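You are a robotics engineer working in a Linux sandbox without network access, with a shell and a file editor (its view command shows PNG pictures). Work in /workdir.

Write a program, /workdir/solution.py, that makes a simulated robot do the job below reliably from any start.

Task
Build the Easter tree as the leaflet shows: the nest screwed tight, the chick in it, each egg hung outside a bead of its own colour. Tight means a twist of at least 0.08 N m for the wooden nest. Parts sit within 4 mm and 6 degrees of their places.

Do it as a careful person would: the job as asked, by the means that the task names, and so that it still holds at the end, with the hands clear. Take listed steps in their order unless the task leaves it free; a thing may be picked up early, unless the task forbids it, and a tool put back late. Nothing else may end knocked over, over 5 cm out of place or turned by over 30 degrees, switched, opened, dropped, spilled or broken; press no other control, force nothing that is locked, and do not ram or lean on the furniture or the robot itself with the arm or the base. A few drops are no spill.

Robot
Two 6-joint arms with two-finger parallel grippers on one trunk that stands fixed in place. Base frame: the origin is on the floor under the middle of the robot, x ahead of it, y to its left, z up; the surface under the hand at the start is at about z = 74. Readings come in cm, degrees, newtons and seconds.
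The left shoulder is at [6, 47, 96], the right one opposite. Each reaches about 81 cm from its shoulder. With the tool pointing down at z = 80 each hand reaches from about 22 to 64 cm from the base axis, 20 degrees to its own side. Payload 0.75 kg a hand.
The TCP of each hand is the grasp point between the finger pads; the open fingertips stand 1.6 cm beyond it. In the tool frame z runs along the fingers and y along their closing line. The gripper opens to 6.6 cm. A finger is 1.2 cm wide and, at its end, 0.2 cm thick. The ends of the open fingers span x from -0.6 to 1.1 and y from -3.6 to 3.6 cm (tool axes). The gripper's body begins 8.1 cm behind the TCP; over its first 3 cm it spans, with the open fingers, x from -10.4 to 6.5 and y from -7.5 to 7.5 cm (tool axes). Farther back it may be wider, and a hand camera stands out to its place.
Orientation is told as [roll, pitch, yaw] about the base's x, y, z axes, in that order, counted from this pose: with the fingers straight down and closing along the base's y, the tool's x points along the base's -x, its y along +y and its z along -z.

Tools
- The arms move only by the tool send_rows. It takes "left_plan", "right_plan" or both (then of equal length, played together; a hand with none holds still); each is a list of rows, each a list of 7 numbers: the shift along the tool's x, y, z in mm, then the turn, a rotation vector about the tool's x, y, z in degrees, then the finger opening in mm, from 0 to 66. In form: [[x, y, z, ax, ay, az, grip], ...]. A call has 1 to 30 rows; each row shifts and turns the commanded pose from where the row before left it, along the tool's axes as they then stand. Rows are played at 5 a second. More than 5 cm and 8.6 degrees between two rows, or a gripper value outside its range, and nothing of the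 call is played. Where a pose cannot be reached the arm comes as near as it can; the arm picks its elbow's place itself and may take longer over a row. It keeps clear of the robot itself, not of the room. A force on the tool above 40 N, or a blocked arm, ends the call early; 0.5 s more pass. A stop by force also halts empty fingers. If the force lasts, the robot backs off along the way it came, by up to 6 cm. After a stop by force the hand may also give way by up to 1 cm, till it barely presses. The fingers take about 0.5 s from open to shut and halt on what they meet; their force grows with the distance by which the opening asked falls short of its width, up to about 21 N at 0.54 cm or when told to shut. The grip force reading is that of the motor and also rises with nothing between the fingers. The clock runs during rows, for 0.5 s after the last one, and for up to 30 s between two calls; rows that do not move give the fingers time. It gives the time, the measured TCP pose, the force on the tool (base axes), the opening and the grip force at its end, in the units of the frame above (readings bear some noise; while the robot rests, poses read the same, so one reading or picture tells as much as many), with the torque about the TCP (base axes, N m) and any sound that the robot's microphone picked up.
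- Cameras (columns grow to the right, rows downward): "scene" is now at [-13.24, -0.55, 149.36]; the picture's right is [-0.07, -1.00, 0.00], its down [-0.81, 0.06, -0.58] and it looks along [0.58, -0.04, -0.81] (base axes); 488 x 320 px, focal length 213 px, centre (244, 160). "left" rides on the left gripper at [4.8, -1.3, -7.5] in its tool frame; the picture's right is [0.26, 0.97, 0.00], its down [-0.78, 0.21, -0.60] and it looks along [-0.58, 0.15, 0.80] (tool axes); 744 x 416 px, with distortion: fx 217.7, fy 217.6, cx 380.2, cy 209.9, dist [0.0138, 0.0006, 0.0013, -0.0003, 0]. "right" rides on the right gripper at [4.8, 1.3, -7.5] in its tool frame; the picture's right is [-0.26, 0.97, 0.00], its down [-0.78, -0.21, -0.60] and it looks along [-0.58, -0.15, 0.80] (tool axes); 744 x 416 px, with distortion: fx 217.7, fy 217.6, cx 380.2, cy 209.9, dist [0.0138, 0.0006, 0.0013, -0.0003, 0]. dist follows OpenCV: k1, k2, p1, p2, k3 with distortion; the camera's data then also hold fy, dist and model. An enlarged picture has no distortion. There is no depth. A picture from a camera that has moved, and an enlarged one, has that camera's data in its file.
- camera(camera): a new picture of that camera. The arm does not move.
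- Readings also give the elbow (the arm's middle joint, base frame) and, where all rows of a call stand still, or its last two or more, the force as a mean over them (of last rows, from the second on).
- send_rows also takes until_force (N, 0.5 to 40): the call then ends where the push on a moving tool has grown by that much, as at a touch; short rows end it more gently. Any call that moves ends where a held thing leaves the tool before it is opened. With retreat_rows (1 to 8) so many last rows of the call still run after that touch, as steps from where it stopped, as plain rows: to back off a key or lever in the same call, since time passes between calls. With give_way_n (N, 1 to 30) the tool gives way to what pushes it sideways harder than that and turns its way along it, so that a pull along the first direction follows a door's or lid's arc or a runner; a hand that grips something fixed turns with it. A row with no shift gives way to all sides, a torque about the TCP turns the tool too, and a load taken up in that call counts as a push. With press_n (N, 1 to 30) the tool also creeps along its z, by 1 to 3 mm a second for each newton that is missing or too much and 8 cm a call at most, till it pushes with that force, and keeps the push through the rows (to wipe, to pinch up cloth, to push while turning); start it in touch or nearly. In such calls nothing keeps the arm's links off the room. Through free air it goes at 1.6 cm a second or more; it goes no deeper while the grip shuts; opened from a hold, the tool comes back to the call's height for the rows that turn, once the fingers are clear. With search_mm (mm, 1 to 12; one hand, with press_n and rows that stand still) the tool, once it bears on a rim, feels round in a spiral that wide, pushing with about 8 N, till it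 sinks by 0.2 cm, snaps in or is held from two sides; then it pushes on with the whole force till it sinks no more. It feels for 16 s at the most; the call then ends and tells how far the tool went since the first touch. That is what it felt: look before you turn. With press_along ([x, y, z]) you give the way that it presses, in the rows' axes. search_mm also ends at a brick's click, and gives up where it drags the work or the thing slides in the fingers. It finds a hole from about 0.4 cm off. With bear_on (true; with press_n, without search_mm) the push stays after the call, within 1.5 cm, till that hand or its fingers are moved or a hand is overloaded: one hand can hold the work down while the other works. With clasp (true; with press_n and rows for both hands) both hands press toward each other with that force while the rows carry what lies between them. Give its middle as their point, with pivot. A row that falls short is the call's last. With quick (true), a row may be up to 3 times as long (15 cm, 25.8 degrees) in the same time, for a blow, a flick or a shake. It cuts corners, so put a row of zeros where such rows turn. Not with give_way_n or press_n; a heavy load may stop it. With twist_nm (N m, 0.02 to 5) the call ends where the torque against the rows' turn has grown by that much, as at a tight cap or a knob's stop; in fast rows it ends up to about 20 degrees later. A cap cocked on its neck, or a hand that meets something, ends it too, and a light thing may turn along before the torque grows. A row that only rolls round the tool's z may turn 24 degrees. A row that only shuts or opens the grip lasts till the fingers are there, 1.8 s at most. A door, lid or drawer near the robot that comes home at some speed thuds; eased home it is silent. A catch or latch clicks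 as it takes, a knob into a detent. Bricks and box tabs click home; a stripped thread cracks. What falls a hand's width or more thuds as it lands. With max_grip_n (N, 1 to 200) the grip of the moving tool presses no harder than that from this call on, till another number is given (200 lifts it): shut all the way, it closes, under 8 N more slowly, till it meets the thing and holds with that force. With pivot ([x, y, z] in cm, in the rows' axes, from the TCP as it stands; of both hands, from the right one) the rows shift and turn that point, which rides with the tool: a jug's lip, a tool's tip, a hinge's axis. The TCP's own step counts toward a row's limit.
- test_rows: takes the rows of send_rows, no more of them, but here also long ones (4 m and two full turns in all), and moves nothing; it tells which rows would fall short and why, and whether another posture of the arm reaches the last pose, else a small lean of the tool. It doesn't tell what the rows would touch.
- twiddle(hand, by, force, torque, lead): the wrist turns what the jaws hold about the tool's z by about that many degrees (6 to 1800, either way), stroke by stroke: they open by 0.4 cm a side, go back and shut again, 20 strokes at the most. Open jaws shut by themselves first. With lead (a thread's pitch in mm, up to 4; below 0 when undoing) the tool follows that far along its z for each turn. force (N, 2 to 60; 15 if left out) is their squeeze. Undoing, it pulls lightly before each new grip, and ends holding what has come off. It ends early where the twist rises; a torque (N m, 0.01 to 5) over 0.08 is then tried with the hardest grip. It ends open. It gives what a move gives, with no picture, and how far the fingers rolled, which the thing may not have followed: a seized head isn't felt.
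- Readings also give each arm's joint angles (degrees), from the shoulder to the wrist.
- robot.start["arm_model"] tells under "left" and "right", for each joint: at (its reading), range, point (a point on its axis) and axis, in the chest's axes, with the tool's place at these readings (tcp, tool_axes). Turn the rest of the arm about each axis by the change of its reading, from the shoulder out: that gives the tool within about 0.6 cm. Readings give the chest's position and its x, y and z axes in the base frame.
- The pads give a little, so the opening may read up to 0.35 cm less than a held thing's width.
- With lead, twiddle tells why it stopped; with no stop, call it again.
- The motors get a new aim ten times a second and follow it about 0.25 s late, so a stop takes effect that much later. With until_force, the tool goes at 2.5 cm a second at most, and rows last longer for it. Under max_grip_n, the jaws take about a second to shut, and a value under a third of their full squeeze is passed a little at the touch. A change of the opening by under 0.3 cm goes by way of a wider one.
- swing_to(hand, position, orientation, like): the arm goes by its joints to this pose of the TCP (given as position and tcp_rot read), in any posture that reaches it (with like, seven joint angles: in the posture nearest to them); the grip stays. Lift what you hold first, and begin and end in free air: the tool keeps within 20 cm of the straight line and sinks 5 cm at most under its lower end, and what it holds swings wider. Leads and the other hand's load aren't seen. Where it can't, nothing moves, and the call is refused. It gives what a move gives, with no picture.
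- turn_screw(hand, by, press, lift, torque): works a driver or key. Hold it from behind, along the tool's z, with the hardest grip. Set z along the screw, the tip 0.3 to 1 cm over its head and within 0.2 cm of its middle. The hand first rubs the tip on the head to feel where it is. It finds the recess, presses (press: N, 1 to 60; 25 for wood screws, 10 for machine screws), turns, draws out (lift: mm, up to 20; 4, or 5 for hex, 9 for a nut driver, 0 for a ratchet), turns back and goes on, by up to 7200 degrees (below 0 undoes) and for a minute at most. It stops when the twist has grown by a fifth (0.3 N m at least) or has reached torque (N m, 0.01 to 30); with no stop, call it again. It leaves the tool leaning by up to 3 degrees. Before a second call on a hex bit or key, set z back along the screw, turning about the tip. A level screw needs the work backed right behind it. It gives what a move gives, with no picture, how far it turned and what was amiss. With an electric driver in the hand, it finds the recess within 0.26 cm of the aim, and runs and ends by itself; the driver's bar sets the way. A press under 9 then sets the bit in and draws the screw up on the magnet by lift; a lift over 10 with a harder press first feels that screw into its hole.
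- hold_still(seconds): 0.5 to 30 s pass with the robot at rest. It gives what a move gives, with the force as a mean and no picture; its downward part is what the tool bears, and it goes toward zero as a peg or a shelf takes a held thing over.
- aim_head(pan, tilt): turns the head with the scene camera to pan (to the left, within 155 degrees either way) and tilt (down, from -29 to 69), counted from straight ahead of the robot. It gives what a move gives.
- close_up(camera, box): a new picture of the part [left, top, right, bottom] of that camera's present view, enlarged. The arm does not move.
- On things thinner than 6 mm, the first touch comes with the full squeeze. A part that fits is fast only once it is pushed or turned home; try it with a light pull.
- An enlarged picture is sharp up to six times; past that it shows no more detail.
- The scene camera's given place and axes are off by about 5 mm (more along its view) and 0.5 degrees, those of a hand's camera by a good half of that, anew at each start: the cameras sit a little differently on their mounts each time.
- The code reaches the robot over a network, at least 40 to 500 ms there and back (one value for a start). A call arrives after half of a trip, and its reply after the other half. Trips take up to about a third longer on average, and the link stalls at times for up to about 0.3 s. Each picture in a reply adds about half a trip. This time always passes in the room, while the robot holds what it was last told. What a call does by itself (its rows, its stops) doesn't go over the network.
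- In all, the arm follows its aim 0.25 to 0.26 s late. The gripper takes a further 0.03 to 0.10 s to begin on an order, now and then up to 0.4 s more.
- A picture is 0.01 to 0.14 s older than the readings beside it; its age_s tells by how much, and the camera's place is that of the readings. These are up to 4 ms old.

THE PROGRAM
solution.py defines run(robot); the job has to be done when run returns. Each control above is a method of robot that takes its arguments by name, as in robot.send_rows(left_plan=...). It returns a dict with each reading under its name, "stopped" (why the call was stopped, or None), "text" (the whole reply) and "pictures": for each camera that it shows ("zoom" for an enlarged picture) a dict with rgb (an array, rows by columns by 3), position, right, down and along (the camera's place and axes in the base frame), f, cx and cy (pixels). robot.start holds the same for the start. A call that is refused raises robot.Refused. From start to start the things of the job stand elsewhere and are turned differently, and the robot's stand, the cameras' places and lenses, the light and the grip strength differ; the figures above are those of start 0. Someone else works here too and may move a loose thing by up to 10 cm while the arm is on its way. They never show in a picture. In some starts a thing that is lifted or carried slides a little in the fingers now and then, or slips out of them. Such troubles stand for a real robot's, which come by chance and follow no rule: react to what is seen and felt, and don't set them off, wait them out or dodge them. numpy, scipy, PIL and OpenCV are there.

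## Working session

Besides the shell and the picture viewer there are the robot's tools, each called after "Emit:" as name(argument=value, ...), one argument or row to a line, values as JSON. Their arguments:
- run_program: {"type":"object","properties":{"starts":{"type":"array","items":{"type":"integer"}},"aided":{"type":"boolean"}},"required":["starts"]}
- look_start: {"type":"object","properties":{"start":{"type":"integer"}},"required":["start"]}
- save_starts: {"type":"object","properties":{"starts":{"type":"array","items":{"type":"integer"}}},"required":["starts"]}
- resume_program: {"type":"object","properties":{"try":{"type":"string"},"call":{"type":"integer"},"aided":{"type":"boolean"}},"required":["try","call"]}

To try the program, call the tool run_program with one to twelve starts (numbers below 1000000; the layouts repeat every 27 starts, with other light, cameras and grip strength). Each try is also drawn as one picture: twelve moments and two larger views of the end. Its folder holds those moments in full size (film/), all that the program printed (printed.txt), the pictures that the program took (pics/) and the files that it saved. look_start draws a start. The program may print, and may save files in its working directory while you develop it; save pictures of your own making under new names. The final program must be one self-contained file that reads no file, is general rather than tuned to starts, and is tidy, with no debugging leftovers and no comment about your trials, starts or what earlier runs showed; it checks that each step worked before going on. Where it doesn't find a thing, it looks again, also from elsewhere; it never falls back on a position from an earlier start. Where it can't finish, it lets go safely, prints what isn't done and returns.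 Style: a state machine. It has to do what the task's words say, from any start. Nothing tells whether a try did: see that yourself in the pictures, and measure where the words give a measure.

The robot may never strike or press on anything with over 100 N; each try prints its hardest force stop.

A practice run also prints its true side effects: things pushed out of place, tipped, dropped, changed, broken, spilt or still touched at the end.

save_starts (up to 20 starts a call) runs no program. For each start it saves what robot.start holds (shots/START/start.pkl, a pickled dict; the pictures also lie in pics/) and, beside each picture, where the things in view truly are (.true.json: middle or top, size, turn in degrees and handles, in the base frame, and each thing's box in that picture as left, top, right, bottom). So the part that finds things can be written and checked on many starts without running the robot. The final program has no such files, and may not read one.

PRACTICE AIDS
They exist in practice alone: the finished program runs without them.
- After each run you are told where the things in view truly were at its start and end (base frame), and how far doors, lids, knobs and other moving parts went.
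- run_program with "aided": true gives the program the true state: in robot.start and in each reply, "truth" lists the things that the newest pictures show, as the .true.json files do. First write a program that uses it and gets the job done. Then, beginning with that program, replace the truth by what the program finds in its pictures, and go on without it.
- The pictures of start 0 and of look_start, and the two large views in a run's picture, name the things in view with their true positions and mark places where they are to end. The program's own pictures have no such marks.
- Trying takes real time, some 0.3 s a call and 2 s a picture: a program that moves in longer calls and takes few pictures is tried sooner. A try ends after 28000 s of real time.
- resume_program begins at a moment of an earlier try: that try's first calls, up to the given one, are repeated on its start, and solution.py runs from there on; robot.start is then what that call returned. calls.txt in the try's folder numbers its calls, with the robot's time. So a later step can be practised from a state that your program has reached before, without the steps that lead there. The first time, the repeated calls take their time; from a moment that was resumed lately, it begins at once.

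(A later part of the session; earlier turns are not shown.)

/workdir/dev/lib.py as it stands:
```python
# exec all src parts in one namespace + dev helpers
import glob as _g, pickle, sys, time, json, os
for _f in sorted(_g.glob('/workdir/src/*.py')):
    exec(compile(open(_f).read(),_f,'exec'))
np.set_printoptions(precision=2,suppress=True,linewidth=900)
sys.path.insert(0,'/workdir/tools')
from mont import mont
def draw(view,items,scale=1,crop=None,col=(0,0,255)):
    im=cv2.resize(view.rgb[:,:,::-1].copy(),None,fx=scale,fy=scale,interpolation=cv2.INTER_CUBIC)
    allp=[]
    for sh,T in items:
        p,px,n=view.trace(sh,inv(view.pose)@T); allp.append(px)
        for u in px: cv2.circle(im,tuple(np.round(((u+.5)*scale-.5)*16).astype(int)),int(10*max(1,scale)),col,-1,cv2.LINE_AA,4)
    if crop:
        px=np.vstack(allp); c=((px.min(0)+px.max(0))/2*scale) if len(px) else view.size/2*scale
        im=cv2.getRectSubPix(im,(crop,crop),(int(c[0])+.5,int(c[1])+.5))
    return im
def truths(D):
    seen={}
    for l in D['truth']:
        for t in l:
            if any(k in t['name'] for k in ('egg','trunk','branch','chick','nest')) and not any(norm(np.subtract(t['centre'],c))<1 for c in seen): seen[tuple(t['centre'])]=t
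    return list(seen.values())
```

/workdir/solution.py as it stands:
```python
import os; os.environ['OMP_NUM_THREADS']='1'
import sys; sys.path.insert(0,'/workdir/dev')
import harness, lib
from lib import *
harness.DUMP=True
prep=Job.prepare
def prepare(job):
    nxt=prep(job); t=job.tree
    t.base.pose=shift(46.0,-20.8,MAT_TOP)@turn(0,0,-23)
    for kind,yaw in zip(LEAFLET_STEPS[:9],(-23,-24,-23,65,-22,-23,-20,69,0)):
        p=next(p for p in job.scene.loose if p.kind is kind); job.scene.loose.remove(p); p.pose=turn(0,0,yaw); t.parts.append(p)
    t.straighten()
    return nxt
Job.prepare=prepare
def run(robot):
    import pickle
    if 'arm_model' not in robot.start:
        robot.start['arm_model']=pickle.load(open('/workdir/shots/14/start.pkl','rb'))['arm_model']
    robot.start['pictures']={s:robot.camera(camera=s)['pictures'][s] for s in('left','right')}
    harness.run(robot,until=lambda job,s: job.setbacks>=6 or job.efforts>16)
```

Emit:
resume_program(
  try="038_start149",
  call=704,
)

```text
start 149: the program ran to its end; ended at 1160 s after 152 calls; force stops 0; side effects: none; picture: runs/039_start149/film.png
truly, at the start (base frame, cm): long trunk piece middle [40.1, 26.7, 75.6], turned 6.0 degrees; longest branch middle [32.7, -2.0, 75.7], turned -90.0 degrees; hanging egg middle [41.0, -47.8, 77.7], turned 170.0 degrees; hanging egg middle [45.6, -33.6, 77.7], turned 90.0 degrees; short trunk piece middle [56.0, 27.0, 75.6], turned 1.0 degrees; long branch middle [32.7, -32.0, 75.7], turned -90.0 degrees; hanging egg middle [59.2, -31.3, 77.7], turned -13.0 degrees; hanging egg middle [67.9, -53.3, 77.1], turned 60.0 degrees; short trunk piece middle [43.5, 12.3, 77.7], turned -167.0 degrees; short branch middle [39.0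, -2.0, 75.7], turned -90.0 degrees; hanging egg middle [61.4, -57.4, 77.1], turned -53.0 degrees; hanging egg middle [49.4, -55.4, 77.7], turned -62.0 degrees; studded trunk piece middle [63.9, 13.5, 76.7], turned 7.0 degrees; shortest branch middle [39.0, -32.0, 75.7], turned -90.0 degrees; hanging egg middle [67.3, -44.2, 77.1], turned 179.0 degrees; hanging egg middle [51.9, -30.9, 77.7], turned 103.0 degrees
truly, at the end (base frame, cm): long trunk piece middle [46.0, -20.8, 81.4], turned 67.0 degrees; longest branch middle [46.0, -20.8, 84.4], turned -24.0 degrees; hanging egg middle [41.0, -47.8, 77.7], turned 169.0 degrees; hanging egg middle [45.6, -33.6, 77.7], turned 90.0 degrees; short trunk piece middle [46.0, -20.8, 92.2], turned 68.0 degrees; long branch middle [46.0, -20.8, 89.0], turned 65.0 degrees; hanging egg middle [59.2, -31.3, 77.7], turned -13.0 degrees; short trunk piece middle [46.0, -20.8, 87.6], turned -113.0 degrees; short branch middle [46.0, -20.8, 93.5], turned -23.0 degrees; studded trunk piece middle [46.0, -20.8, 96.4], turned -20.0 degrees; hanging egg middle [67.3, -44.2, 77.1], turned 179.0 degrees; hanging egg middle [51.9, -30.9, 77.7], turned 103.0 degrees; wooden chick middle [58.7, -8.5, 75.9], turned 124.0 degrees; easter tree leaflet middle [76.1, -19.3, 87.3], turned -91.0 degrees; tree foot middle [46.0, -20.8, 76.5], turned -21.0 degrees; project board middle [45.5, -17.0, 74.9], turned -90.0 degrees
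```

```bash
cd /workdir && cp bak/solution_r038.py solution.py && ls && cat runs/039_start149/log.txt | cut -c1-220 | tail -80; ls runs/039_start149
```

```text
bak
data
dev
pics
runs
shots
solution.py
src
start0
tools
99 SHUFFLE t=1092 cpu=32 
99 SEARCH t=1092 cpu=33 
101    grip 6.6 6.57
102    fit orient sup 0.73 n 232 [0.9 0.  0.7] [0.03 0.03 0.04 0.   0.04 0.02]
104    find chick [59. -8.] t104 m8
104 CHOOSE t=1098 cpu=34 
104 CLEAR_BELOW t=1098 cpu=34 
104 CHOOSE_PART t=1098 cpu=35 
104 MAKE_ROOM t=1098 cpu=35 
104 SHUFFLE t=1098 cpu=35 
104 SEARCH t=1098 cpu=36 
107    grip 6.6 6.57
108    fit orient sup 0.82 n 382 [0.9 0.  0.7] [0.09 0.01 0.02 0.27 0.18 0.24]
111    find chick [59. -8.] t104 m8
111 CHOOSE t=1112 cpu=37 
111 CLEAR_BELOW t=1112 cpu=37 
111 CHOOSE_PART t=1112 cpu=37 
111 MAKE_ROOM t=1112 cpu=37 
111 SHUFFLE t=1112 cpu=38 
111 SEARCH t=1112 cpu=38 
113    grip 6.6 6.57
114    fit orient sup 0.83 n 393 [0.9 0.  0.7] [ 0.07  0.   -0.02  0.2   0.12  0.15]
116    find chick [59. -8.] t104 m8
116 CHOOSE t=1117 cpu=40 
116 CLEAR_BELOW t=1117 cpu=40 
116 CHOOSE_PART t=1117 cpu=40 
116 MAKE_ROOM t=1117 cpu=40 
116 SHUFFLE t=1117 cpu=40 
116 SEARCH t=1117 cpu=41 
119    grip 6.6 6.57
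120    fit orient sup 0.93 n 176 [0.9 0.9 0. ] [ 0.01 -0.01  0.05 -0.07 -0.04 -0.05]
123    find chick [59. -8.] t93 m8
123 CHOOSE t=1131 cpu=42 
123 CLEAR_BELOW t=1131 cpu=42 
123 CHOOSE_PART t=1131 cpu=43 
123 MAKE_ROOM t=1131 cpu=43 
123 SHUFFLE t=1131 cpu=43 
123 SEARCH t=1131 cpu=44 
125    grip 6.6 6.57
126    fit orient sup 0.77 n 222 [0.9 0.  0.7] [ 0.02  0.04  0.05 -0.    0.05  0.04]
128    find chick [59. -8.] t100 m6
128 CHOOSE t=1137 cpu=45 
128 CLEAR_BELOW t=1137 cpu=45 
128 CHOOSE_PART t=1137 cpu=45 
128 MAKE_ROOM t=1137 cpu=46 
128 SHUFFLE t=1137 cpu=46 
128 SEARCH t=1137 cpu=46 
130    grip 6.6 6.57
131    fit orient sup 0.67 n 171 [0.9 0.  0.6] [-0.02 -0.01 -0.07  0.07  0.01  0.19]
133    find chick [59. -8.] t104 m9
133 CHOOSE t=1142 cpu=48 
133 CLEAR_BELOW t=1142 cpu=48 
133 CHOOSE_PART t=1142 cpu=49 
133 MAKE_ROOM t=1142 cpu=49 
133 SHUFFLE t=1142 cpu=49 
133 SEARCH t=1142 cpu=50 
135    grip 6.6 6.57
136    fit orient sup 0.71 n 283 [0.9 0.  0.7] [0.03 0.02 0.01 0.   0.03 0.13]
138    find chick [59. -8.] t105 m9
138 CHOOSE t=1148 cpu=51 
138 CLEAR_BELOW t=1148 cpu=51 
138 CHOOSE_PART t=1148 cpu=51 
138 MAKE_ROOM t=1148 cpu=51 
138 SHUFFLE t=1148 cpu=51 
138 SEARCH t=1148 cpu=52 
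140    grip 6.6 6.57
141    fit orient sup 0.69 n 154 [0.9 0.  0.6] [-0.02  0.01  0.01  0.03  0.02 -0.  ]
144    find chick [59. -8.] t104 m9
144 CHOOSE t=1154 cpu=54 
144 CLEAR_BELOW t=1154 cpu=54 
144 CHOOSE_PART t=1154 cpu=54 
144 MAKE_ROOM t=1154 cpu=54 
144 SHUFFLE t=1154 cpu=55 
144 SEARCH t=1154 cpu=55 
146    grip 6.6 6.57
147    fit orient sup 0.93 n 194 [0.9 0.9 0. ] [ 0.02 -0.03  0.09 -0.01  0.03 -0.  ]
150    find chick [59. -8.] t106 m8
150 CHOOSE t=1160 cpu=57 
150 CLEAR_BELOW t=1160 cpu=57 
150 END built 9
calls.txt
ck
film
film.png
log.txt
ov
pics
printed.txt
solution.py
```

```bash
cd /workdir && diff -ru bak/r038 src | head -300
```

```text
(no output)
```

```bash
cd /workdir && ls bak; cat tools/bk; cat tools/build; cat runs/039_start149/log.txt | cut -c1-220 | head -80; cat runs/039_start149/solution.py; ls runs/039_start149/ck | head -50
```

```text
231319_refactor
231500_r029
231559_r030
231608_c5_start
231620_r031
231844_r034
232103_r035
232228_r036
232321_r037
240025_r038
240145_aside_trunk
solution_r038.py
#!/bin/bash
mkdir -p /workdir/bak && cp -r /workdir/src /workdir/bak/$(date +%d%H%M)_$1
#!/usr/bin/env python3
# src/*.py -> clean solution (default /workdir/solution.py)
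import glob,re,sys
s='\n\n\n'.join(open(f).read().strip('\n') for f in sorted(glob.glob('/workdir/src/*.py')))+'\n'
s=''.join(l for l in s.splitlines(True) if not re.search(r"(^\s*|: )log\('",l))
assert "log('" not in s
compile(s,'solution.py','exec')
open(sys.argv[1] if len(sys.argv)>1 else '/workdir/solution.py','w').write(s); print(len(s.splitlines()),'lines; longest',max(map(len,s.splitlines())))
0 PREPARE t=0 cpu=1 
2    grip 6.6 6.6
5    grip 2.0 1.95
8    grip 4.2 4.17
10    fit calibrate_camera sup 0.76 n 691 [0.8 0.8 0.7] [ 0.09 -0.17 -0.21 -0.15 -0.07  0.04]
12    grip 6.6 6.6
15    grip 2.0 2.01
18    grip 4.2 4.2
20    fit calibrate_camera sup 0.85 n 688 [0.8 0.9 0.9] [ 0.21  0.18 -0.27 -0.    0.13 -0.06]
31 SURVEY t=996 cpu=3 
38    find chick [59. -8.] t96 m9; pink egg [ 41. -48.] t0 m13; pink egg [ 45. -34.] t0 m12; blue egg [ 68. -53.] t0 m16; blue egg [ 59. -31.] t0 m10; yellow egg [ 49. -55.] t0 m13; yellow egg [ 61. -57.] t7 m11; purple 
38 CALIBRATE t=996 cpu=11 
40    fit orient sup 0.85 n 479 [0.9 0.9 0.8] [-0.3  -0.18 -0.02 -0.24 -0.71  0.09]
42    fit orient sup 0.96 n 125 [1. 0. 0.] [ 0.1  -0.01  0.02 -0.08 -0.1  -0.19]
42 !! Setback: the right camera does not show the mat
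42 RECOVER t=1016 cpu=14 
42 SURVEY t=1016 cpu=14 
50 CALIBRATE t=1020 cpu=15 
52    fit orient sup 0.86 n 465 [0.9 0.9 0.8] [-0.04 -0.01  0.01  0.06 -0.09  0.1 ]
55    fit orient sup 0.94 n 165 [0.9 0.  0. ] [ 0.02  0.33  0.01  1.61 -0.21 -1.46]
57    fit orient sup 0.81 n 447 [0.9 0.6 0.7] [ 0.11 -0.    0.02  0.25  0.18  0.32]
59    fit orient sup 0.77 n 606 [1.  0.6 0.7] [-0.08  0.07  0.04  0.1  -0.05 -0.18]
61    fit orient sup 0.94 n 75 [0.9 0.  0. ] [ 0.04 -0.14  0.   -0.05 -0.07 -0.1 ]
63    fit orient sup 0.97 n 115 [1. 0. 0.] [ 0.   -0.03 -0.02 -0.15  0.02  0.03]
65    fit orient sup 0.84 n 496 [0.9 0.5 0.7] [-0.01  0.   -0.01  0.15 -0.15 -0.11]
65 CHOOSE t=1053 cpu=17 
65 CLEAR_BELOW t=1053 cpu=17 
65 CHOOSE_PART t=1053 cpu=18 
65 MAKE_ROOM t=1053 cpu=18 
65 SHUFFLE t=1053 cpu=18 
65 SEARCH t=1053 cpu=18 
68    grip 6.6 6.57
69    fit orient sup 0.94 n 174 [0.9 0.9 0. ] [ 0.03 -0.01  0.03  0.02 -0.01  0.13]
72    find chick [59. -8.] t92 m8
72 CHOOSE t=1067 cpu=20 
72 CLEAR_BELOW t=1067 cpu=20 
72 CHOOSE_PART t=1067 cpu=20 
72 MAKE_ROOM t=1067 cpu=20 
72 SHUFFLE t=1067 cpu=20 
72 SEARCH t=1067 cpu=20 
74    grip 6.6 6.57
75    fit orient sup 0.94 n 195 [0.9 0.9 0. ] [ 0.02  0.03  0.01 -0.01 -0.03  0.08]
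78    find chick [59. -8.] t94 m8
78 CHOOSE t=1072 cpu=22 
78 CLEAR_BELOW t=1072 cpu=22 
78 CHOOSE_PART t=1072 cpu=22 
78 MAKE_ROOM t=1072 cpu=22 
78 SHUFFLE t=1072 cpu=22 
78 SEARCH t=1072 cpu=22 
80    grip 6.6 6.57
81    fit orient sup 0.70 n 185 [0.9 0.  0.6] [-0.02  0.02 -0.12  0.1  -0.02  0.17]
83    find chick [59. -8.] t104 m10
83 CHOOSE t=1077 cpu=24 
83 CLEAR_BELOW t=1077 cpu=24 
83 CHOOSE_PART t=1077 cpu=24 
83 MAKE_ROOM t=1077 cpu=24 
83 SHUFFLE t=1077 cpu=24 
83 SEARCH t=1077 cpu=24 
85    grip 6.6 6.57
86    fit orient sup 0.63 n 153 [0.9 0.  0.5] [ 0.    0.04 -0.01  0.1   0.01  0.05]
89    find chick [59. -8.] t104 m9
89 CHOOSE t=1081 cpu=26 
89 CLEAR_BELOW t=1081 cpu=26 
89 CHOOSE_PART t=1081 cpu=27 
89 MAKE_ROOM t=1081 cpu=27 
89 SHUFFLE t=1081 cpu=27 
89 SEARCH t=1081 cpu=27 
91    grip 6.6 6.57
92    fit orient sup 0.68 n 274 [0.9 0.  0.6] [0.05 0.02 0.07 0.02 0.02 0.01]
94    find chick [59. -8.] t93 m9
94 CHOOSE t=1087 cpu=29 
94 CLEAR_BELOW t=1087 cpu=29 
94 CHOOSE_PART t=1087 cpu=29 
94 MAKE_ROOM t=1087 cpu=29 
94 SHUFFLE t=1087 cpu=29 
94 SEARCH t=1087 cpu=30 
96    grip 6.6 6.57
97    fit orient sup 0.71 n 179 [0.9 0.  0.6] [ 0.01  0.03 -0.02  0.09 -0.02  0.07]
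99    find chick [59. -8.] t104 m9
99 CHOOSE t=1092 cpu=32 
import os; os.environ['OMP_NUM_THREADS']='1'
import sys; sys.path.insert(0,'/workdir/dev')
import harness, lib
from lib import *
harness.DUMP=True
prep=Job.prepare
def prepare(job):
    nxt=prep(job); t=job.tree
    t.base.pose=shift(46.0,-20.8,MAT_TOP)@turn(0,0,-23)
    for kind,yaw in zip(LEAFLET_STEPS[:9],(-23,-24,-23,65,-22,-23,-20,69,0)):
        p=next(p for p in job.scene.loose if p.kind is kind); job.scene.loose.remove(p); p.pose=turn(0,0,yaw); t.parts.append(p)
    t.straighten()
    return nxt
Job.prepare=prepare
def run(robot):
    import pickle
    if 'arm_model' not in robot.start:
        robot.start['arm_model']=pickle.load(open('/workdir/shots/14/start.pkl','rb'))['arm_model']
    robot.start['pictures']={s:robot.camera(camera=s)['pictures'][s] for s in('left','right')}
    harness.run(robot,until=lambda job,s: job.setbacks>=6 or job.efforts>16)
0000_001_prepare
0031_002_survey
0038_003_calibrate
0042_004_recover
0042_005_survey
0050_006_calibrate
0065_007_choose
0065_008_clear_below
0065_009_choose_part
0065_010_make_room
0065_011_shuffle
0065_012_search
0072_013_choose
0072_014_clear_below
0072_015_choose_part
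0072_016_make_room
0072_017_shuffle
0072_018_search
0078_019_choose
0078_020_clear_below
0078_021_choose_part
0078_022_make_room
0078_023_shuffle
0078_024_search
0083_025_choose
0083_026_clear_below
0083_027_choose_part
0083_028_make_room
0083_029_shuffle
0083_030_search
0089_031_choose
0089_032_clear_below
0089_033_choose_part
0089_034_make_room
0089_035_shuffle
0089_036_search
0094_037_choose
0094_038_clear_below
0094_039_choose_part
0094_040_make_room
0094_041_shuffle
0094_042_search
0099_043_choose
0099_044_clear_below
0099_045_choose_part
0099_046_make_room
0099_047_shuffle
0099_048_search
0104_049_choose
0104_050_clear_below
```

```bash
cd /workdir && cat src/70_job.py
```

```text
# ---------------------------------------------------------------- the job

TIGHT, WRIST_FRICTION, STROKE = 0.08, 0.035, 150
TREE_HEIGHT, PATIENCE = 27.2, 24


class Job:
    """The state machine: each state is a method that returns the next one."""

    def __init__(self, robot):
        self.robot = robot
        self.arms = self.right, self.left = Arm(robot, "right"), Arm(robot, "left")
        self.scene = self.tree = None
        self.arm, self.part, self.grasp, self.station = self.right, None, None, None
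        self.held = None  # the part's pose in the tool frame
        self.origin = None  # the tool's pose when it took the part
        self.efforts = self.setbacks = self.strokes = 0
        self.bearing = 0.0

    def step(self, state):
        try:
            return state()
        except (Setback, self.robot.Refused) as trouble:
            print("Setback:", trouble)
            self.efforts, self.setbacks = self.efforts + 1, self.setbacks + 1
            return self.recover if self.efforts < PATIENCE + 4 else self.finish

    def prepare(self):
        for arm in self.arms:
            arm.follow([arm.rest], 4)
            arm.calibrate_camera()
        self.scene = Scene(self.robot)
        self.tree = self.scene.tree
        return self.survey

    def survey(self):
        for arm in self.arms:
            self.park(arm)
        self.scene.survey()
        if any(arm.sights < 3 for arm in self.arms):
            return self.calibrate
        return self.choose if self.tree.to_do else self.finish

    def calibrate(self):
        """Each arm looks at the mat from several sides to learn its errors."""
        obstacles = self.scene.obstacles()
        for arm in self.arms:
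            middle = apply(self.scene.desk.pose, (0, -14 if arm is self.right else 22, 0))
            bearing = heading(middle - arm.shoulder) + 3 * self.setbacks
            for swing, reach, height, skew, pitch in ((0, 40, 24, 0, 0), (-18, 46, 17, 40, 30), (10, 50, 24, -45, 45),
                                                      (8, 48, 15, 50, -10), (-5, 55, 17, 45, 55), (0, 36, 16, -50, 0)):
                point = np.r_[(arm.shoulder + reach * level(bearing + swing))[:2], MAT_TOP + height]
                q = arm.joints_for(Grasp(point, 0, bearing + swing + skew + 90, -pitch, 0).tool)
                if arm.room(q) > 0 and obstacles.arm_gap(arm, q[None], arm.opening)[0] > 2.4:
                    self.travel(arm, q)
                    self.scene.orient(arm, 1 + 12 / (1 + arm.sights) ** 2)
            if arm.sights < 3:
                raise Setback(f"the {arm.side} camera does not show the mat")
        return self.choose

    def recover(self):
        """After a setback: puts down what is still in the fingers, then looks at everything anew."""
        arm, part = self.arm, self.part
        if self.scene is None:
            return self.prepare
        if self.held is not None and self.on_thread():
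            part.pose, self.strokes = arm.tool @ self.held, self.strokes + 1
            self.let_go()
        if self.held is not None and arm.width > 0.5:
            part.pose = arm.tool @ self.held
            self.back_out()
            self.weigh_up()
            self.station = self.refuge()
            self.go(arm, self.station.way[0] @ inv(self.held))
            return self.set_down
        if self.held is not None:
            arm.grip(self.grasp.opening)
            self.held = None
            part.lose()
        return self.survey

    def back_out(self):
        """Takes a held part out of the tree the way it went in."""
        if norm(self.miss()[:3]) < norm(offset(self.station.pose, self.station.way[0])[:3]) - 0.5:
            self.arm.glide(*(pose @ inv(self.held) for pose in self.station.way[::-1]), pace=0.4, touching=True)

    def finish(self):
        with contextlib.suppress(Setback, self.robot.Refused):
            if self.held is not None:
                drop = apply(self.arm.tool @ self.held, self.part.shape.skin)[:, 2].min() - MAT_TOP
                self.arm.follow(self.arm.line(self.arm.tool, raised(self.arm.tool, -drop)), 0.4,
                                touching=True, until_force=10)
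                self.let_go()
            for arm in self.arms if self.scene else ():
                self.park(arm)
        to_do = self.tree.to_do if self.tree else LEAFLET_STEPS
        print("Not done: " + ", ".join(kind.name for kind in to_do) if to_do else "The Easter tree is built.")

    # ------------------------------------------------ moving through the air

    def travel(self, arm, q):
        if arm.room(q) < -6:
            raise Setback(f"the {arm.side} arm does not reach")
        self.park(self.left if arm is self.right else self.right)
        if self.held is None:
            way = self.scene.obstacles().route(arm, q)
        else:
            balls = self.part.kind.balls
            way = self.scene.obstacles(self.part).route(arm, q, np.c_[apply(self.held, balls[:, :3]), balls[:, 3]])
        arm.follow(way, 3.5)
        arm.slack = np.eye(4)

    def go(self, arm, tool):
        self.travel(arm, arm.joints_for(arm.slack @ tool))

    def park(self, arm):
        if np.abs(arm.q - arm.rest).max() > 5:
            arm.follow(self.scene.obstacles().route(arm, arm.rest), 4)
            arm.slack = np.eye(4)

    # ------------------------------------------------ choosing the next move

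    def choose(self):
        self.efforts += 1
        if self.efforts > PATIENCE:
            return self.finish
        if len(self.tree.parts) == 1 and self.site_cost(self.tree.base.pose) > 1.0:
            return self.choose_site
        if (self.part in self.scene.missing() and self.station.anchor in self.tree.parts
                and self.scene.shows(Part(self.part.kind, self.station.pose))):
            self.part.pose = self.station.pose
            return self.return_to_nest if self.part.kind is BOWL else self.tick_off
        if self.strokes and self.part.pose is not None and norm(self.miss()[:3]) < 1.5:
            return self.return_to_nest
        self.strokes = 0
        return self.clear_below

    def clear_below(self):
        """Moves away the loose parts that the next one, once on the tree, would keep the hands from."""
        scene, kind, foot = self.scene, self.tree.to_do[0], self.tree.base.pose
        places = [Thing(kind.shape, goal.pose) for goal in self.tree.stations(self.liking)[::3]]
        later = Obstacles(scene.desk, self.tree.parts + places)
        crown = [Thing(BASE, shift(*way) @ foot) for way in 9 * level(np.arange(0, 360, 45))]
        for part in scene.lying_about():
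            if part.kind is not kind and norm(part.heart - foot[:3, 3]) < 18:
                here = Station(part.pose)
                here.reckon(self.arms, part.kind.grasps, scene.desk)
                here.check(self.arms, part.kind.grasps, later)
                if here.costs.min() > 4 and self.adopt(part, self.move_for(part, scene.spots(part, crown))):
                    return self.approach
        return self.choose_part

    def choose_part(self):
        scene, kind = self.scene, self.tree.to_do[0]
        parts = sorted(scene.lying_about(kind), key=lambda part: (
            min(norm(part.heart - self.tree.base.heart), 19), part is not self.part, part.heart[1]))
        for part in parts:
            if self.adopt(part, self.move_for(part, self.goals_for(part))):
                return self.approach
        return self.make_room if parts else self.search

    def goals_for(self, part, ignored=()):
        """The places on the tree that a part gets to without touching a loose one."""
        loose = Obstacles(self.scene.desk, [other for other in self.scene.lying_about() if other not in (part, *ignored)])
        return [goal for goal in self.tree.stations(self.liking)
                if loose.gap(np.array([*goal.way, goal.pose]), part.kind.balls).min() > 0.7]

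    def liking(self, arm, grasp, tool):
        """What a grasp costs at the tree, where both cameras should see the joint."""
        kind = self.tree.to_do[0]
        if arm is not self.right:
            return np.inf
        if kind is BOWL:
            return 0 if norm(grasp.tool[:2, 3]) < 0.25 and tilt_of(tool) > 174 else np.inf
        hiding = max(0.0, 1 - angle_between(tool[:3, 2], tool[:3, 3] - self.scene.head.pose[:3, 3]) / 45)
        if isinstance(kind, Egg):
            return 0.5 * hiding
        lean = np.degrees(np.arcsin(-tool[2, 0]))
        return 1.5 * hiding + abs(lean - (45 if isinstance(kind, Trunk) else 20)) / 40

    def move_for(self, part, goals, ignored=(), grasps=None):
        """The first move that takes a part toward a goal. A grasp at hand is liked; after setbacks others get a turn."""
        random = np.random.default_rng(self.setbacks)

        def liking(arm, _, tool):
            return min(norm(tool[:3, :3] - arm.tool[:3, :3]).sum() + norm(tool[:3, 3] - arm.tool[:3, 3]) / 30,
                       0.8) + 0.25 * min(self.setbacks, 4) * random.random()

        def by_way_of(spots):
            return next_move(self.arms, grasps or part.kind.grasps, Station(part.pose, liking=liking), spots, goals,
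                             self.scene.obstacles(part, *ignored))

        if grasps or part.kind is FOOT:
            return by_way_of([])
        return by_way_of(self.scene.spots(part)) or by_way_of(self.scene.spots(part, cramped=True))

    def adopt(self, part, move):
        if move:
            self.part, (self.arm, self.grasp, self.station) = part, move
        return bool(move)

    def make_room(self):
        """Finds the loose parts that keep the hand from the next one or from its place, and moves one away."""
        scene, kind = self.scene, self.tree.to_do[0]
        for part in scene.lying_about(kind):
            ends = np.array([part.heart] + [goal.pose[:3, 3] for goal in self.tree.stations(self.liking)])
            blocking = sorted((other for other in scene.lying_about() if other is not part),
                              key=lambda other: norm(ends - other.heart).min())[:6]
            if self.move_for(part, self.goals_for(part, blocking), blocking):
                for other in blocking[::-1]:
                    fewer = [one for one in blocking if one is not other]
                    if self.move_for(part, self.goals_for(part, fewer), fewer):
                        blocking = fewer
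                for other in blocking:
                    shun = [Thing(BASE, shift(*point)) for point in (other.heart, *thinned(ends, 3))]
                    if self.adopt(other, self.move_for(other, scene.spots(other, shun))):
                        return self.approach
        return self.shuffle

    def shuffle(self):
        """Where no proper grasp gets at the next part, a pinch may take it to a handier spot.
        Once neither that nor new looks have helped, the tree has to give way."""
        for part in self.scene.lying_about(self.tree.to_do[0]):
            pinch = self.pinch_for(part)
            push = self.efforts > 5 and self.tree_aside(part, pinch_will_do=not pinch)
            if self.adopt(self.tree.base, push) or self.adopt(part, pinch):
                return self.approach
            part.lose()
        return self.search

    def pinch_for(self, part):
        spots = [spot for spot in self.scene.spots(part, [Thing(BASE, shift(*part.heart))])
                 if abs(tilt_of(spot.pose) - tilt_of(part.pose)) < 60]
        return self.move_for(part, spots, grasps=part.pinches())

    def tree_aside(self, part, pinch_will_do):
        """A move that pushes the base by its rim, with shut fingers, to where the tree lets a hand get at a part."""
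        scene, tree, desk, foot = self.scene, self.tree, self.scene.desk, self.tree.base.pose
        loose, holds = Obstacles(desk, scene.lying_about()), part.kind.grasps + part.pinches()
        skin = np.pad(np.vstack([apply(one.pose, one.shape.skin[::5]) for one in tree.parts]), ((0, 0), (0, 1)))
        steps = [apply(foot, far * level(way)) - foot[:3, 3] for far in range(6, 22, 3) for way in range(0, 360, 10)]
        for step in sorted(steps, key=lambda step: norm(step) + self.site_cost(shift(*step) @ foot)):
            site, way = shift(*step) @ foot, heading(step) - heading(foot[:3, 0])
            track = np.array([shift(*share * step) for share in np.linspace(0.1, 1, 10)])
            if desk.beyond_mat(site[:3, 3]) > -7.5 or loose.gap(track, skin).min() < 0.7:
                continue
            pushes = self.usable(tree.base, [Grasp(UP - 7.7 * level(way), 0, way + 90 + skew, -pitch, 1.6, abs(skew) / 15)
                                             for skew in up_to(45) for pitch in (30, 40, 50, 60)])
            tree.move(shift(*step))
            pushes = pushes and self.usable(part, holds) and self.usable(tree.base, pushes)
            freed = pushes and (self.move_for(part, self.goals_for(part)) or pinch_will_do and self.pinch_for(part))
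            tree.move(shift(*-step))
            if freed:
                return self.move_for(tree.base, [Station(site, action="slide")], tree.parts, pushes)
        return None

    def usable(self, part, grasps):
        """Those of some grasps with which an arm gets at a part, well clear of other things."""
        here = Station(part.pose)
        here.reckon(self.arms, grasps, self.scene.desk)
        here.check(self.arms, grasps, self.scene.obstacles(part))
        return [grasp for grasp, cost in zip(grasps, here.costs.min(0)) if cost - grasp.cost / 2 < 4]

    def search(self):
        """Looks for the next part with the hands' cameras, from above the mat and round it."""
        scene, kind = self.scene, self.tree.to_do[0]
        places = apply(scene.desk.pose, grid((-12, 2, 16), np.arange(-48, 49, 16), [0]))
        likely = [part.last_seen for part in scene.missing() if part.kind is kind and part.last_seen is not None]
        for place in places[np.argsort(cKDTree(likely or [self.tree.base.heart]).query(places)[0])]:
            arm = self.right if place[1] < 0 else self.left
            q = self.lookout(arm, place + np.random.default_rng(self.efforts).uniform(-3, 3, 3))
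            if q is not None:
                self.travel(arm, q)
                arm.grip(6.6)
                scene.orient(arm)
                view = panorama(self.robot, arm.camera(), place + grid((-14, 14), (-14, 14), [0]), arm.side, 420)
                scene.doubt(kind, lambda spot: norm(spot - place) < 11)
                scene.desk.find(view.behind(arm.fingers(), 5), scene.missing(), scene.known(),
                                lambda spots: norm(spots - place) < 17)
                if scene.lying_about(kind):
                    return self.choose
        scene.doubt(kind)
        scene.desk.mirages.clear()
        raise Setback(f"the {kind.name} is nowhere in view")

    def lookout(self, arm, place):
        """Joint angles at which a hand's camera looks down on a place, as steeply as the arm can."""
< truncated lines 288-385 >
...     arm.relax()
        arm.grip(self.grasp.opening)
        self.held = None
        arm.glide(arm.tool @ shift(0, 0, -BACK_OFF), pace=1.5)

    def weigh_up(self):
        """Finds how the part sits in the fingers; tells whether it shows there."""
        arm, part, point = self.arm, self.part, shift(*self.grasp.point)
        if arm.width < 0.5:
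            raise Setback(f"the {part.kind.name} has slipped out")
        points = apply(self.held, part.shape.skin)
        view = arm.picture(apply(arm.tool, points[norm(points) < 9]), 1.0)
        before, best = self.held @ point, 0.3
        for doubt, swing in ((1, 0), (2, 0), (2, 25), (2, -25), (2, 55), (2, -55)):
            def held(x):
                return nudged(nudged(before, (0, 0, 0, 0, swing, 0)), x) @ inv(point)

            fit = Fit.best(lambda x: [(view, part.shape, inv(arm.mount) @ held(x))],
                           doubt * np.array([0.3, 0.06, 0.3, 4, 8, 4]), 0.4, 0.6)
            if fit.support > best + abs(swing) / 500 and fit.count > 25:
                self.held, best = held(fit.x), fit.support
            if best > 0.55:
                break
        part.pose = arm.tool @ self.held
        return best > 0.35

    def slip(self, since):
        """How far the part has slid and turned in the fingers since it sat in another way."""
        point = shift(*self.grasp.point)
        return norm(offset(since @ point, self.held @ point).reshape(2, 3))

    def cheapest(self, stations):
        """The best of some stations for the part as it sits in the fingers, if the arm gets to any."""
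        grasp, obstacles = copy.copy(self.grasp), self.scene.obstacles(self.part)
        grasp.tool = inv(self.held)
        for station in stations:
            station.reckon([self.arm], [grasp], self.scene.desk)
            station.check([self.arm], [grasp], obstacles)
        return min((station for station in stations if np.isfinite(station.costs[0, 0])),
                   key=lambda station: station.costs[0, 0], default=None)

    def refuge(self):
        """Where to put the held part down: on a free spot or, failing that, as it sits where the hand took it."""
        scene, part, pose = self.scene, self.part, self.origin @ self.held
        skin = apply(pose, part.shape.skin)
        return (self.cheapest(scene.spots(part)) or self.cheapest(scene.spots(part, cramped=True))
                or Station(raised(pose, (scene.desk.ground(skin) - skin[:, 2]).max(initial=0))))

    def carry(self):
        """Takes the part to the start of its way in; if it has slid in the fingers, to a station that suits."""
        arm = self.arm
        for _ in range(4):
            self.weigh_up()
            if any(self.slip(inv(self.grasp.tool)) > (0.45, 7)):
                goals = [self.station] if self.station.action == "set_down" else self.goals_for(self.part)
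                self.station = self.cheapest(goals) or self.refuge()
            way = offset(self.part.pose, self.station.way[0])
            if norm(way[:3]) < 1.2 and norm(way[3:]) < 8:
                return getattr(self, self.station.action)
            self.go(arm, self.station.way[0] @ inv(self.held))
        raise Setback(f"the {self.part.kind.name} does not keep still in the fingers")

    def set_down(self):
        arm = self.arm
        self.part.pose = arm.tool @ self.held
        self.scene.orient(arm)
        arm.glide(self.over_station(1.2))
        self.weigh_up()
        arm.glide(self.over_station(0.6), self.over_station(-0.25), pace=0.3, wait=1, touching=True)
        if self.miss()[2] > 0.6 or norm(self.miss()[3:5]) > 5:
            raise Setback(f"the {self.part.kind.name} does not get down onto the mat")
        self.part.pose = self.station.pose
        self.let_go()
        return self.survey

    # ------------------------------------------------ joining

    def gauge(self, doubt=1.0):
        """Finds with both cameras how the part, held or let go, stands to the tree; tells how well it shows."""
        arm, part, tree = self.arm, self.part, self.tree
        tool, point, marks = arm.tool, shift(*self.grasp.point), tree.landmarks()
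        if self.held is not None:
            part.pose = tool @ self.held
        held, things = inv(tool) @ part.pose, (part, tree.base, *marks)
        points = np.vstack([apply(thing.pose, thing.shape.skin) for thing in things])
        near = points[np.minimum(norm(points - apply(self.station.pose, part.kind.heart)), norm(points - part.heart)) < 5.5]
        hand = arm.picture(near, 0.7)
        head = close_up(self.robot, "scene", self.scene.head, near).behind(arm.body(), 4)
        sights = [(k, view.behind([other for other in (part, *tree.parts) if other.heart[2] > thing.heart[2]]), thing)
                  for k, view in enumerate((hand, head)) for thing in things]

        def poses(x):
            found = tree.swayed(x[12:], marks)
            found[arm] = nudged(tool, x[:6])
            found[part] = found[arm] @ nudged(held @ point, x[6:12]) @ inv(point)
            return found

        def scene(x):
            found = poses(x)
            cameras = inv(found[arm] @ arm.mount), inv(head.pose)
            return [(view, thing.shape, cameras[k] @ found[thing]) for k, view, thing in sights]

        spread = [0.2, 0.2, 0.2, 0.4, 0.4, 0.4, 0.12, 0.06, 0.12, 2, 3, 2, 0.15, 0.15, 1.0, 0.6, 0.6]
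        fit = Fit.best(scene, doubt * np.array(spread + [0.08, 0.08, 2] * len(marks)), 0.5 * doubt, 0.6)
        found = poses(fit.x)
        arm.pin(found[arm])
        tree.place(found)
        part.pose = found[part]
        if self.held is not None:
            self.held = inv(arm.tool) @ part.pose
        return max(share for share, (_, _, thing) in zip(fit.shares, sights) if thing is part)

    def watch(self, doubt=1.0):
        """Gauges the held part, and gives up if it has left the fingers or slid far in them."""
        before = self.held
        if self.arm.width < 0.5 or self.gauge(doubt) < 0.45:
            if not self.weigh_up() or any(self.slip(before) > (0.8, 12)):
                raise Setback(f"the {self.part.kind.name} has slid in the fingers")
            self.gauge(doubt)

    def miss(self):
        """The nudge from the part's station to where the part is."""
        return offset(self.station.pose, self.part.pose if self.held is None else self.arm.tool @ self.held)

    def over_station(self, height, aside=(0, 0, 0)):
        """The tool's pose that has the held part so high above its station."""
        return raised(slid(self.station.pose, aside), height) @ inv(self.held)

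    def seat(self):
        """Leads the part's hole onto the peg; where it lands on the peg, lifts it and aims against the drift."""
        arm, mouth, lead = self.arm, self.tree.mouth(), np.zeros(3)
        self.watch()
        for attempt in range(14):
            aside = lead + 0.04 * max(attempt - 2, 0) ** 0.5 * level(137.5 * attempt)
            arm.glide(self.over_station(mouth + 0.5, aside), pace=0.6, wait=1, touching=True)
            self.watch(0.5)
            arm.settle(self.over_station(mouth + 0.15, aside), self.held[:3, 3], 0.07)
            log('   before', self.miss())
            arm.glide(self.over_station(mouth - 0.7, aside), pace=0.2, wait=1, touching=True)
            self.watch(0.7)
            log('   attempt', attempt, self.miss())
            if self.miss()[2] < mouth - 0.4:
                return self.push_home
            lead[:2] = np.clip(0.6 * lead[:2] - 0.4 * self.miss()[:2], -0.12, 0.12)
        raise Setback(f"the {self.part.kind.name} does not go onto the peg")

    def push_home(self):
        for _ in range(6):
            self.arm.glide(self.over_station(max(self.miss()[2] - 1.3, -0.3)), pace=0.3, wait=1, touching=True)
            self.watch(0.7)
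            log('   push', self.miss(), self.arm.force)
            if self.miss()[2] < 0.17:
                break
        self.let_go()
        return self.inspect

    def screw(self):
        """Sets the nest on the stud with the wrist wound back."""
        arm = self.arm
        arm.roll(-STROKE)
        self.held = self.held @ turn(0, 0, -self.miss()[5])
        self.scene.look_at_tree(arm)
        self.bearing = heading(self.tree.branches[0].pose[:3, 0])
        self.watch()
        for _ in range(10):
            arm.glide(self.over_station(1.3), pace=0.6, wait=1, touching=True)
            self.watch(0.5)
            arm.settle(self.over_station(0.95), self.held[:3, 3], 0.07)
            arm.glide(self.over_station(0.4), pace=0.2, wait=1, touching=True)
            self.watch(0.7)
            log('   attempt', self.miss(), self.held[:2, 3], 180 - tilt_of(self.held))
            if self.on_thread():
                self.strokes = 1
                return self.wind if tilt_of(self.held) > 177 and norm(self.held[:2, 3]) < 0.2 else self.regrip
        raise Setback("the nest does not go onto the stud")

    def on_thread(self):
        """Whether the nest has caught the stud, so that lifting it would pull the stack apart."""
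        return self.station.action == "screw" and norm(self.miss()[:2]) < 0.3 and self.miss()[2] < 0.77

    def return_to_nest(self):
        """Gets the open fingers round the nest again when it is already on its thread."""
        arm = self.arm
        arm.opening = self.grasp.opening
        self.go(arm, self.station.pose @ self.grasp.tool @ shift(0, 0, -4))
        self.find_nest_on_stud()
        arm.glide(self.station.pose @ self.grasp.tool)
        return self.regrip

    def find_nest_on_stud(self):
        height = np.clip(self.miss()[2], 0, 0.7)
        self.scene.look_at_tree(self.arm)
        for doubt in (1.0, 2.0):
            self.part.pose = raised(self.station.pose, height)
            if self.gauge(doubt) > 0.45:
                return
        raise Setback("the nest has come off the stud")

    def wind(self):
        """One stroke of the wrist, slower near the seat, and, unless the twist has risen, a new grip."""
        arm = self.arm
        self.strokes += 1
        if self.strokes > 25:
            raise Setback("the nest does not go down its thread")
        arm.grip(0, 14)
        stride = 3 if self.miss()[2] < 0.2 else 6
        if arm.roll(STROKE, stride, twist_nm=0.06)["stopped"] and arm.width > 3.8:
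            return self.tighten
        log('   idle', round(arm.twist, 3), arm.width)
        return self.regrip

    def regrip(self):
        arm = self.arm
        arm.grip(self.grasp.opening)
        self.held = None
        arm.roll(-STROKE)
        self.find_nest_on_stud()
        log('   regrip', self.miss(), apply(inv(arm.tool), self.part.pose[:3, 3]))
        arm.settle(frame(apply(self.part.pose, self.grasp.tool[:3, 3]), -UP, arm.tool[:3, 1]), within=0.1)
        arm.relax()
        return self.wind

    def tighten(self):
        """Turns on in small steps till the twist is well above the one asked for."""
        arm = self.arm
        arm.grip(0)
        while arm.q[5] < STROKE + 15:
            before = arm.twist
            arm.roll(arm.aim[5] + 2, 1)
            log('   twist', arm.q[5], arm.twist, arm.aim[5] - arm.q[5])
            if (before + arm.twist) / 2 > WRIST_FRICTION + 1.7 * TIGHT:
                return self.untwist
        return self.regrip

    def untwist(self):
        """Tightening has taken up the play of all the pegs; turns the stack back to the middle of it."""
        arm, top = self.arm, self.tree.branches[-1]
        for most in (10, 7, 4):
            self.scene.look_at_tree(arm)
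            twisted = wrap(self.bearing - heading(top.pose[:3, 0]), 90)
            log('   twisted', twisted, arm.twist, [wrap(heading(p.pose[:3, 0]), 90).round(1).item() for p in self.tree.branches])
            if twisted < 1.5 or arm.twist < -WRIST_FRICTION - TIGHT / 2:
                break
            arm.roll(arm.q[5] - min(twisted, most), 1)
        self.let_go()
        return self.inspect

    def nestle(self):
        """Lowers the chick into the nest."""
        arm = self.arm
        self.watch()
        for _ in range(6):
            arm.glide(self.over_station(1.4), pace=0.6, wait=1, touching=True)
            self.watch(0.7)
            arm.settle(self.over_station(0.7), self.held[:3, 3], 0.08)
            arm.glide(self.over_station(-0.15), pace=0.2, wait=1, touching=True)
            self.watch(0.7)
            log('   attempt', self.miss())
            if norm(self.miss()[:3]) < 0.25:
                break
        self.let_go()
        return self.inspect

    def hang(self):
        """Leads the egg's ring over the tip of the branch and down to the bead."""
        arm, station, ring = self.arm, self.station, RING_HEIGHT * UP
        self.watch()
        for k in range(len(station.way)):
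            for _ in range(4):
                arm.settle(station.way[k] @ inv(self.held), apply(self.held, ring), 0.15)
                self.watch(0.7)
                log('   way', apply(self.part.pose, ring) - apply(station.way[k], ring), offset(station.way[k], self.part.pose)[3:])
                if norm(apply(self.part.pose, ring) - apply(station.way[k], ring)) < 0.35:
                    break
            else:
                raise Setback(f"the {self.part.kind.name} does not go onto its branch")
        arm.glide(self.over_station(0), self.over_station(-0.45), pace=0.4, wait=1, touching=True)
        self.watch(0.7)
        log('   hung', self.miss())
        self.let_go()
        self.part.pose = self.tree.hanging(self.part)
        self.station = Station(self.part.pose, anchor=station.anchor)
        return self.inspect

    def inspect(self):
        """Checks that the part has stayed in its place without the fingers."""
        part = self.part
        as_left = inv(self.station.pose) @ part.pose
        for doubt, guess in ((1.0, as_left), (1.0, np.eye(4)), (2.0, np.eye(4)), (2.5, as_left)):
            self.tree.straighten()
            part.pose = self.station.pose @ guess
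            seen, miss = self.gauge(doubt), self.miss()
            log('   inspect', round(seen, 2), miss)
            if isinstance(part.kind, Egg):
                branch = self.station.anchor
                placed = abs(apply(inv(branch.pose) @ part.pose, RING_HEIGHT * UP)[0]) > branch.kind.half - BEAD
            else:
                placed = norm(miss[:3]) < 0.35 and tilt_of(part.pose) < 5
            if placed and seen > 0.35:
                return self.tick_off
            self.robot.hold_still(seconds=2)
        if isinstance(part.kind, Egg):
            part.lose()
        raise Setback(f"the {part.kind.name} does not sit in its place")

    def tick_off(self):
        self.scene.loose.remove(self.part)
        self.tree.parts.append(self.part)
        self.tree.straighten()
        self.efforts = self.setbacks = self.strokes = 0
        return self.choose if self.tree.to_do else self.survey


def run(robot):
    job = Job(robot)
    state = job.prepare
    while state:
        state = job.step(state)
```

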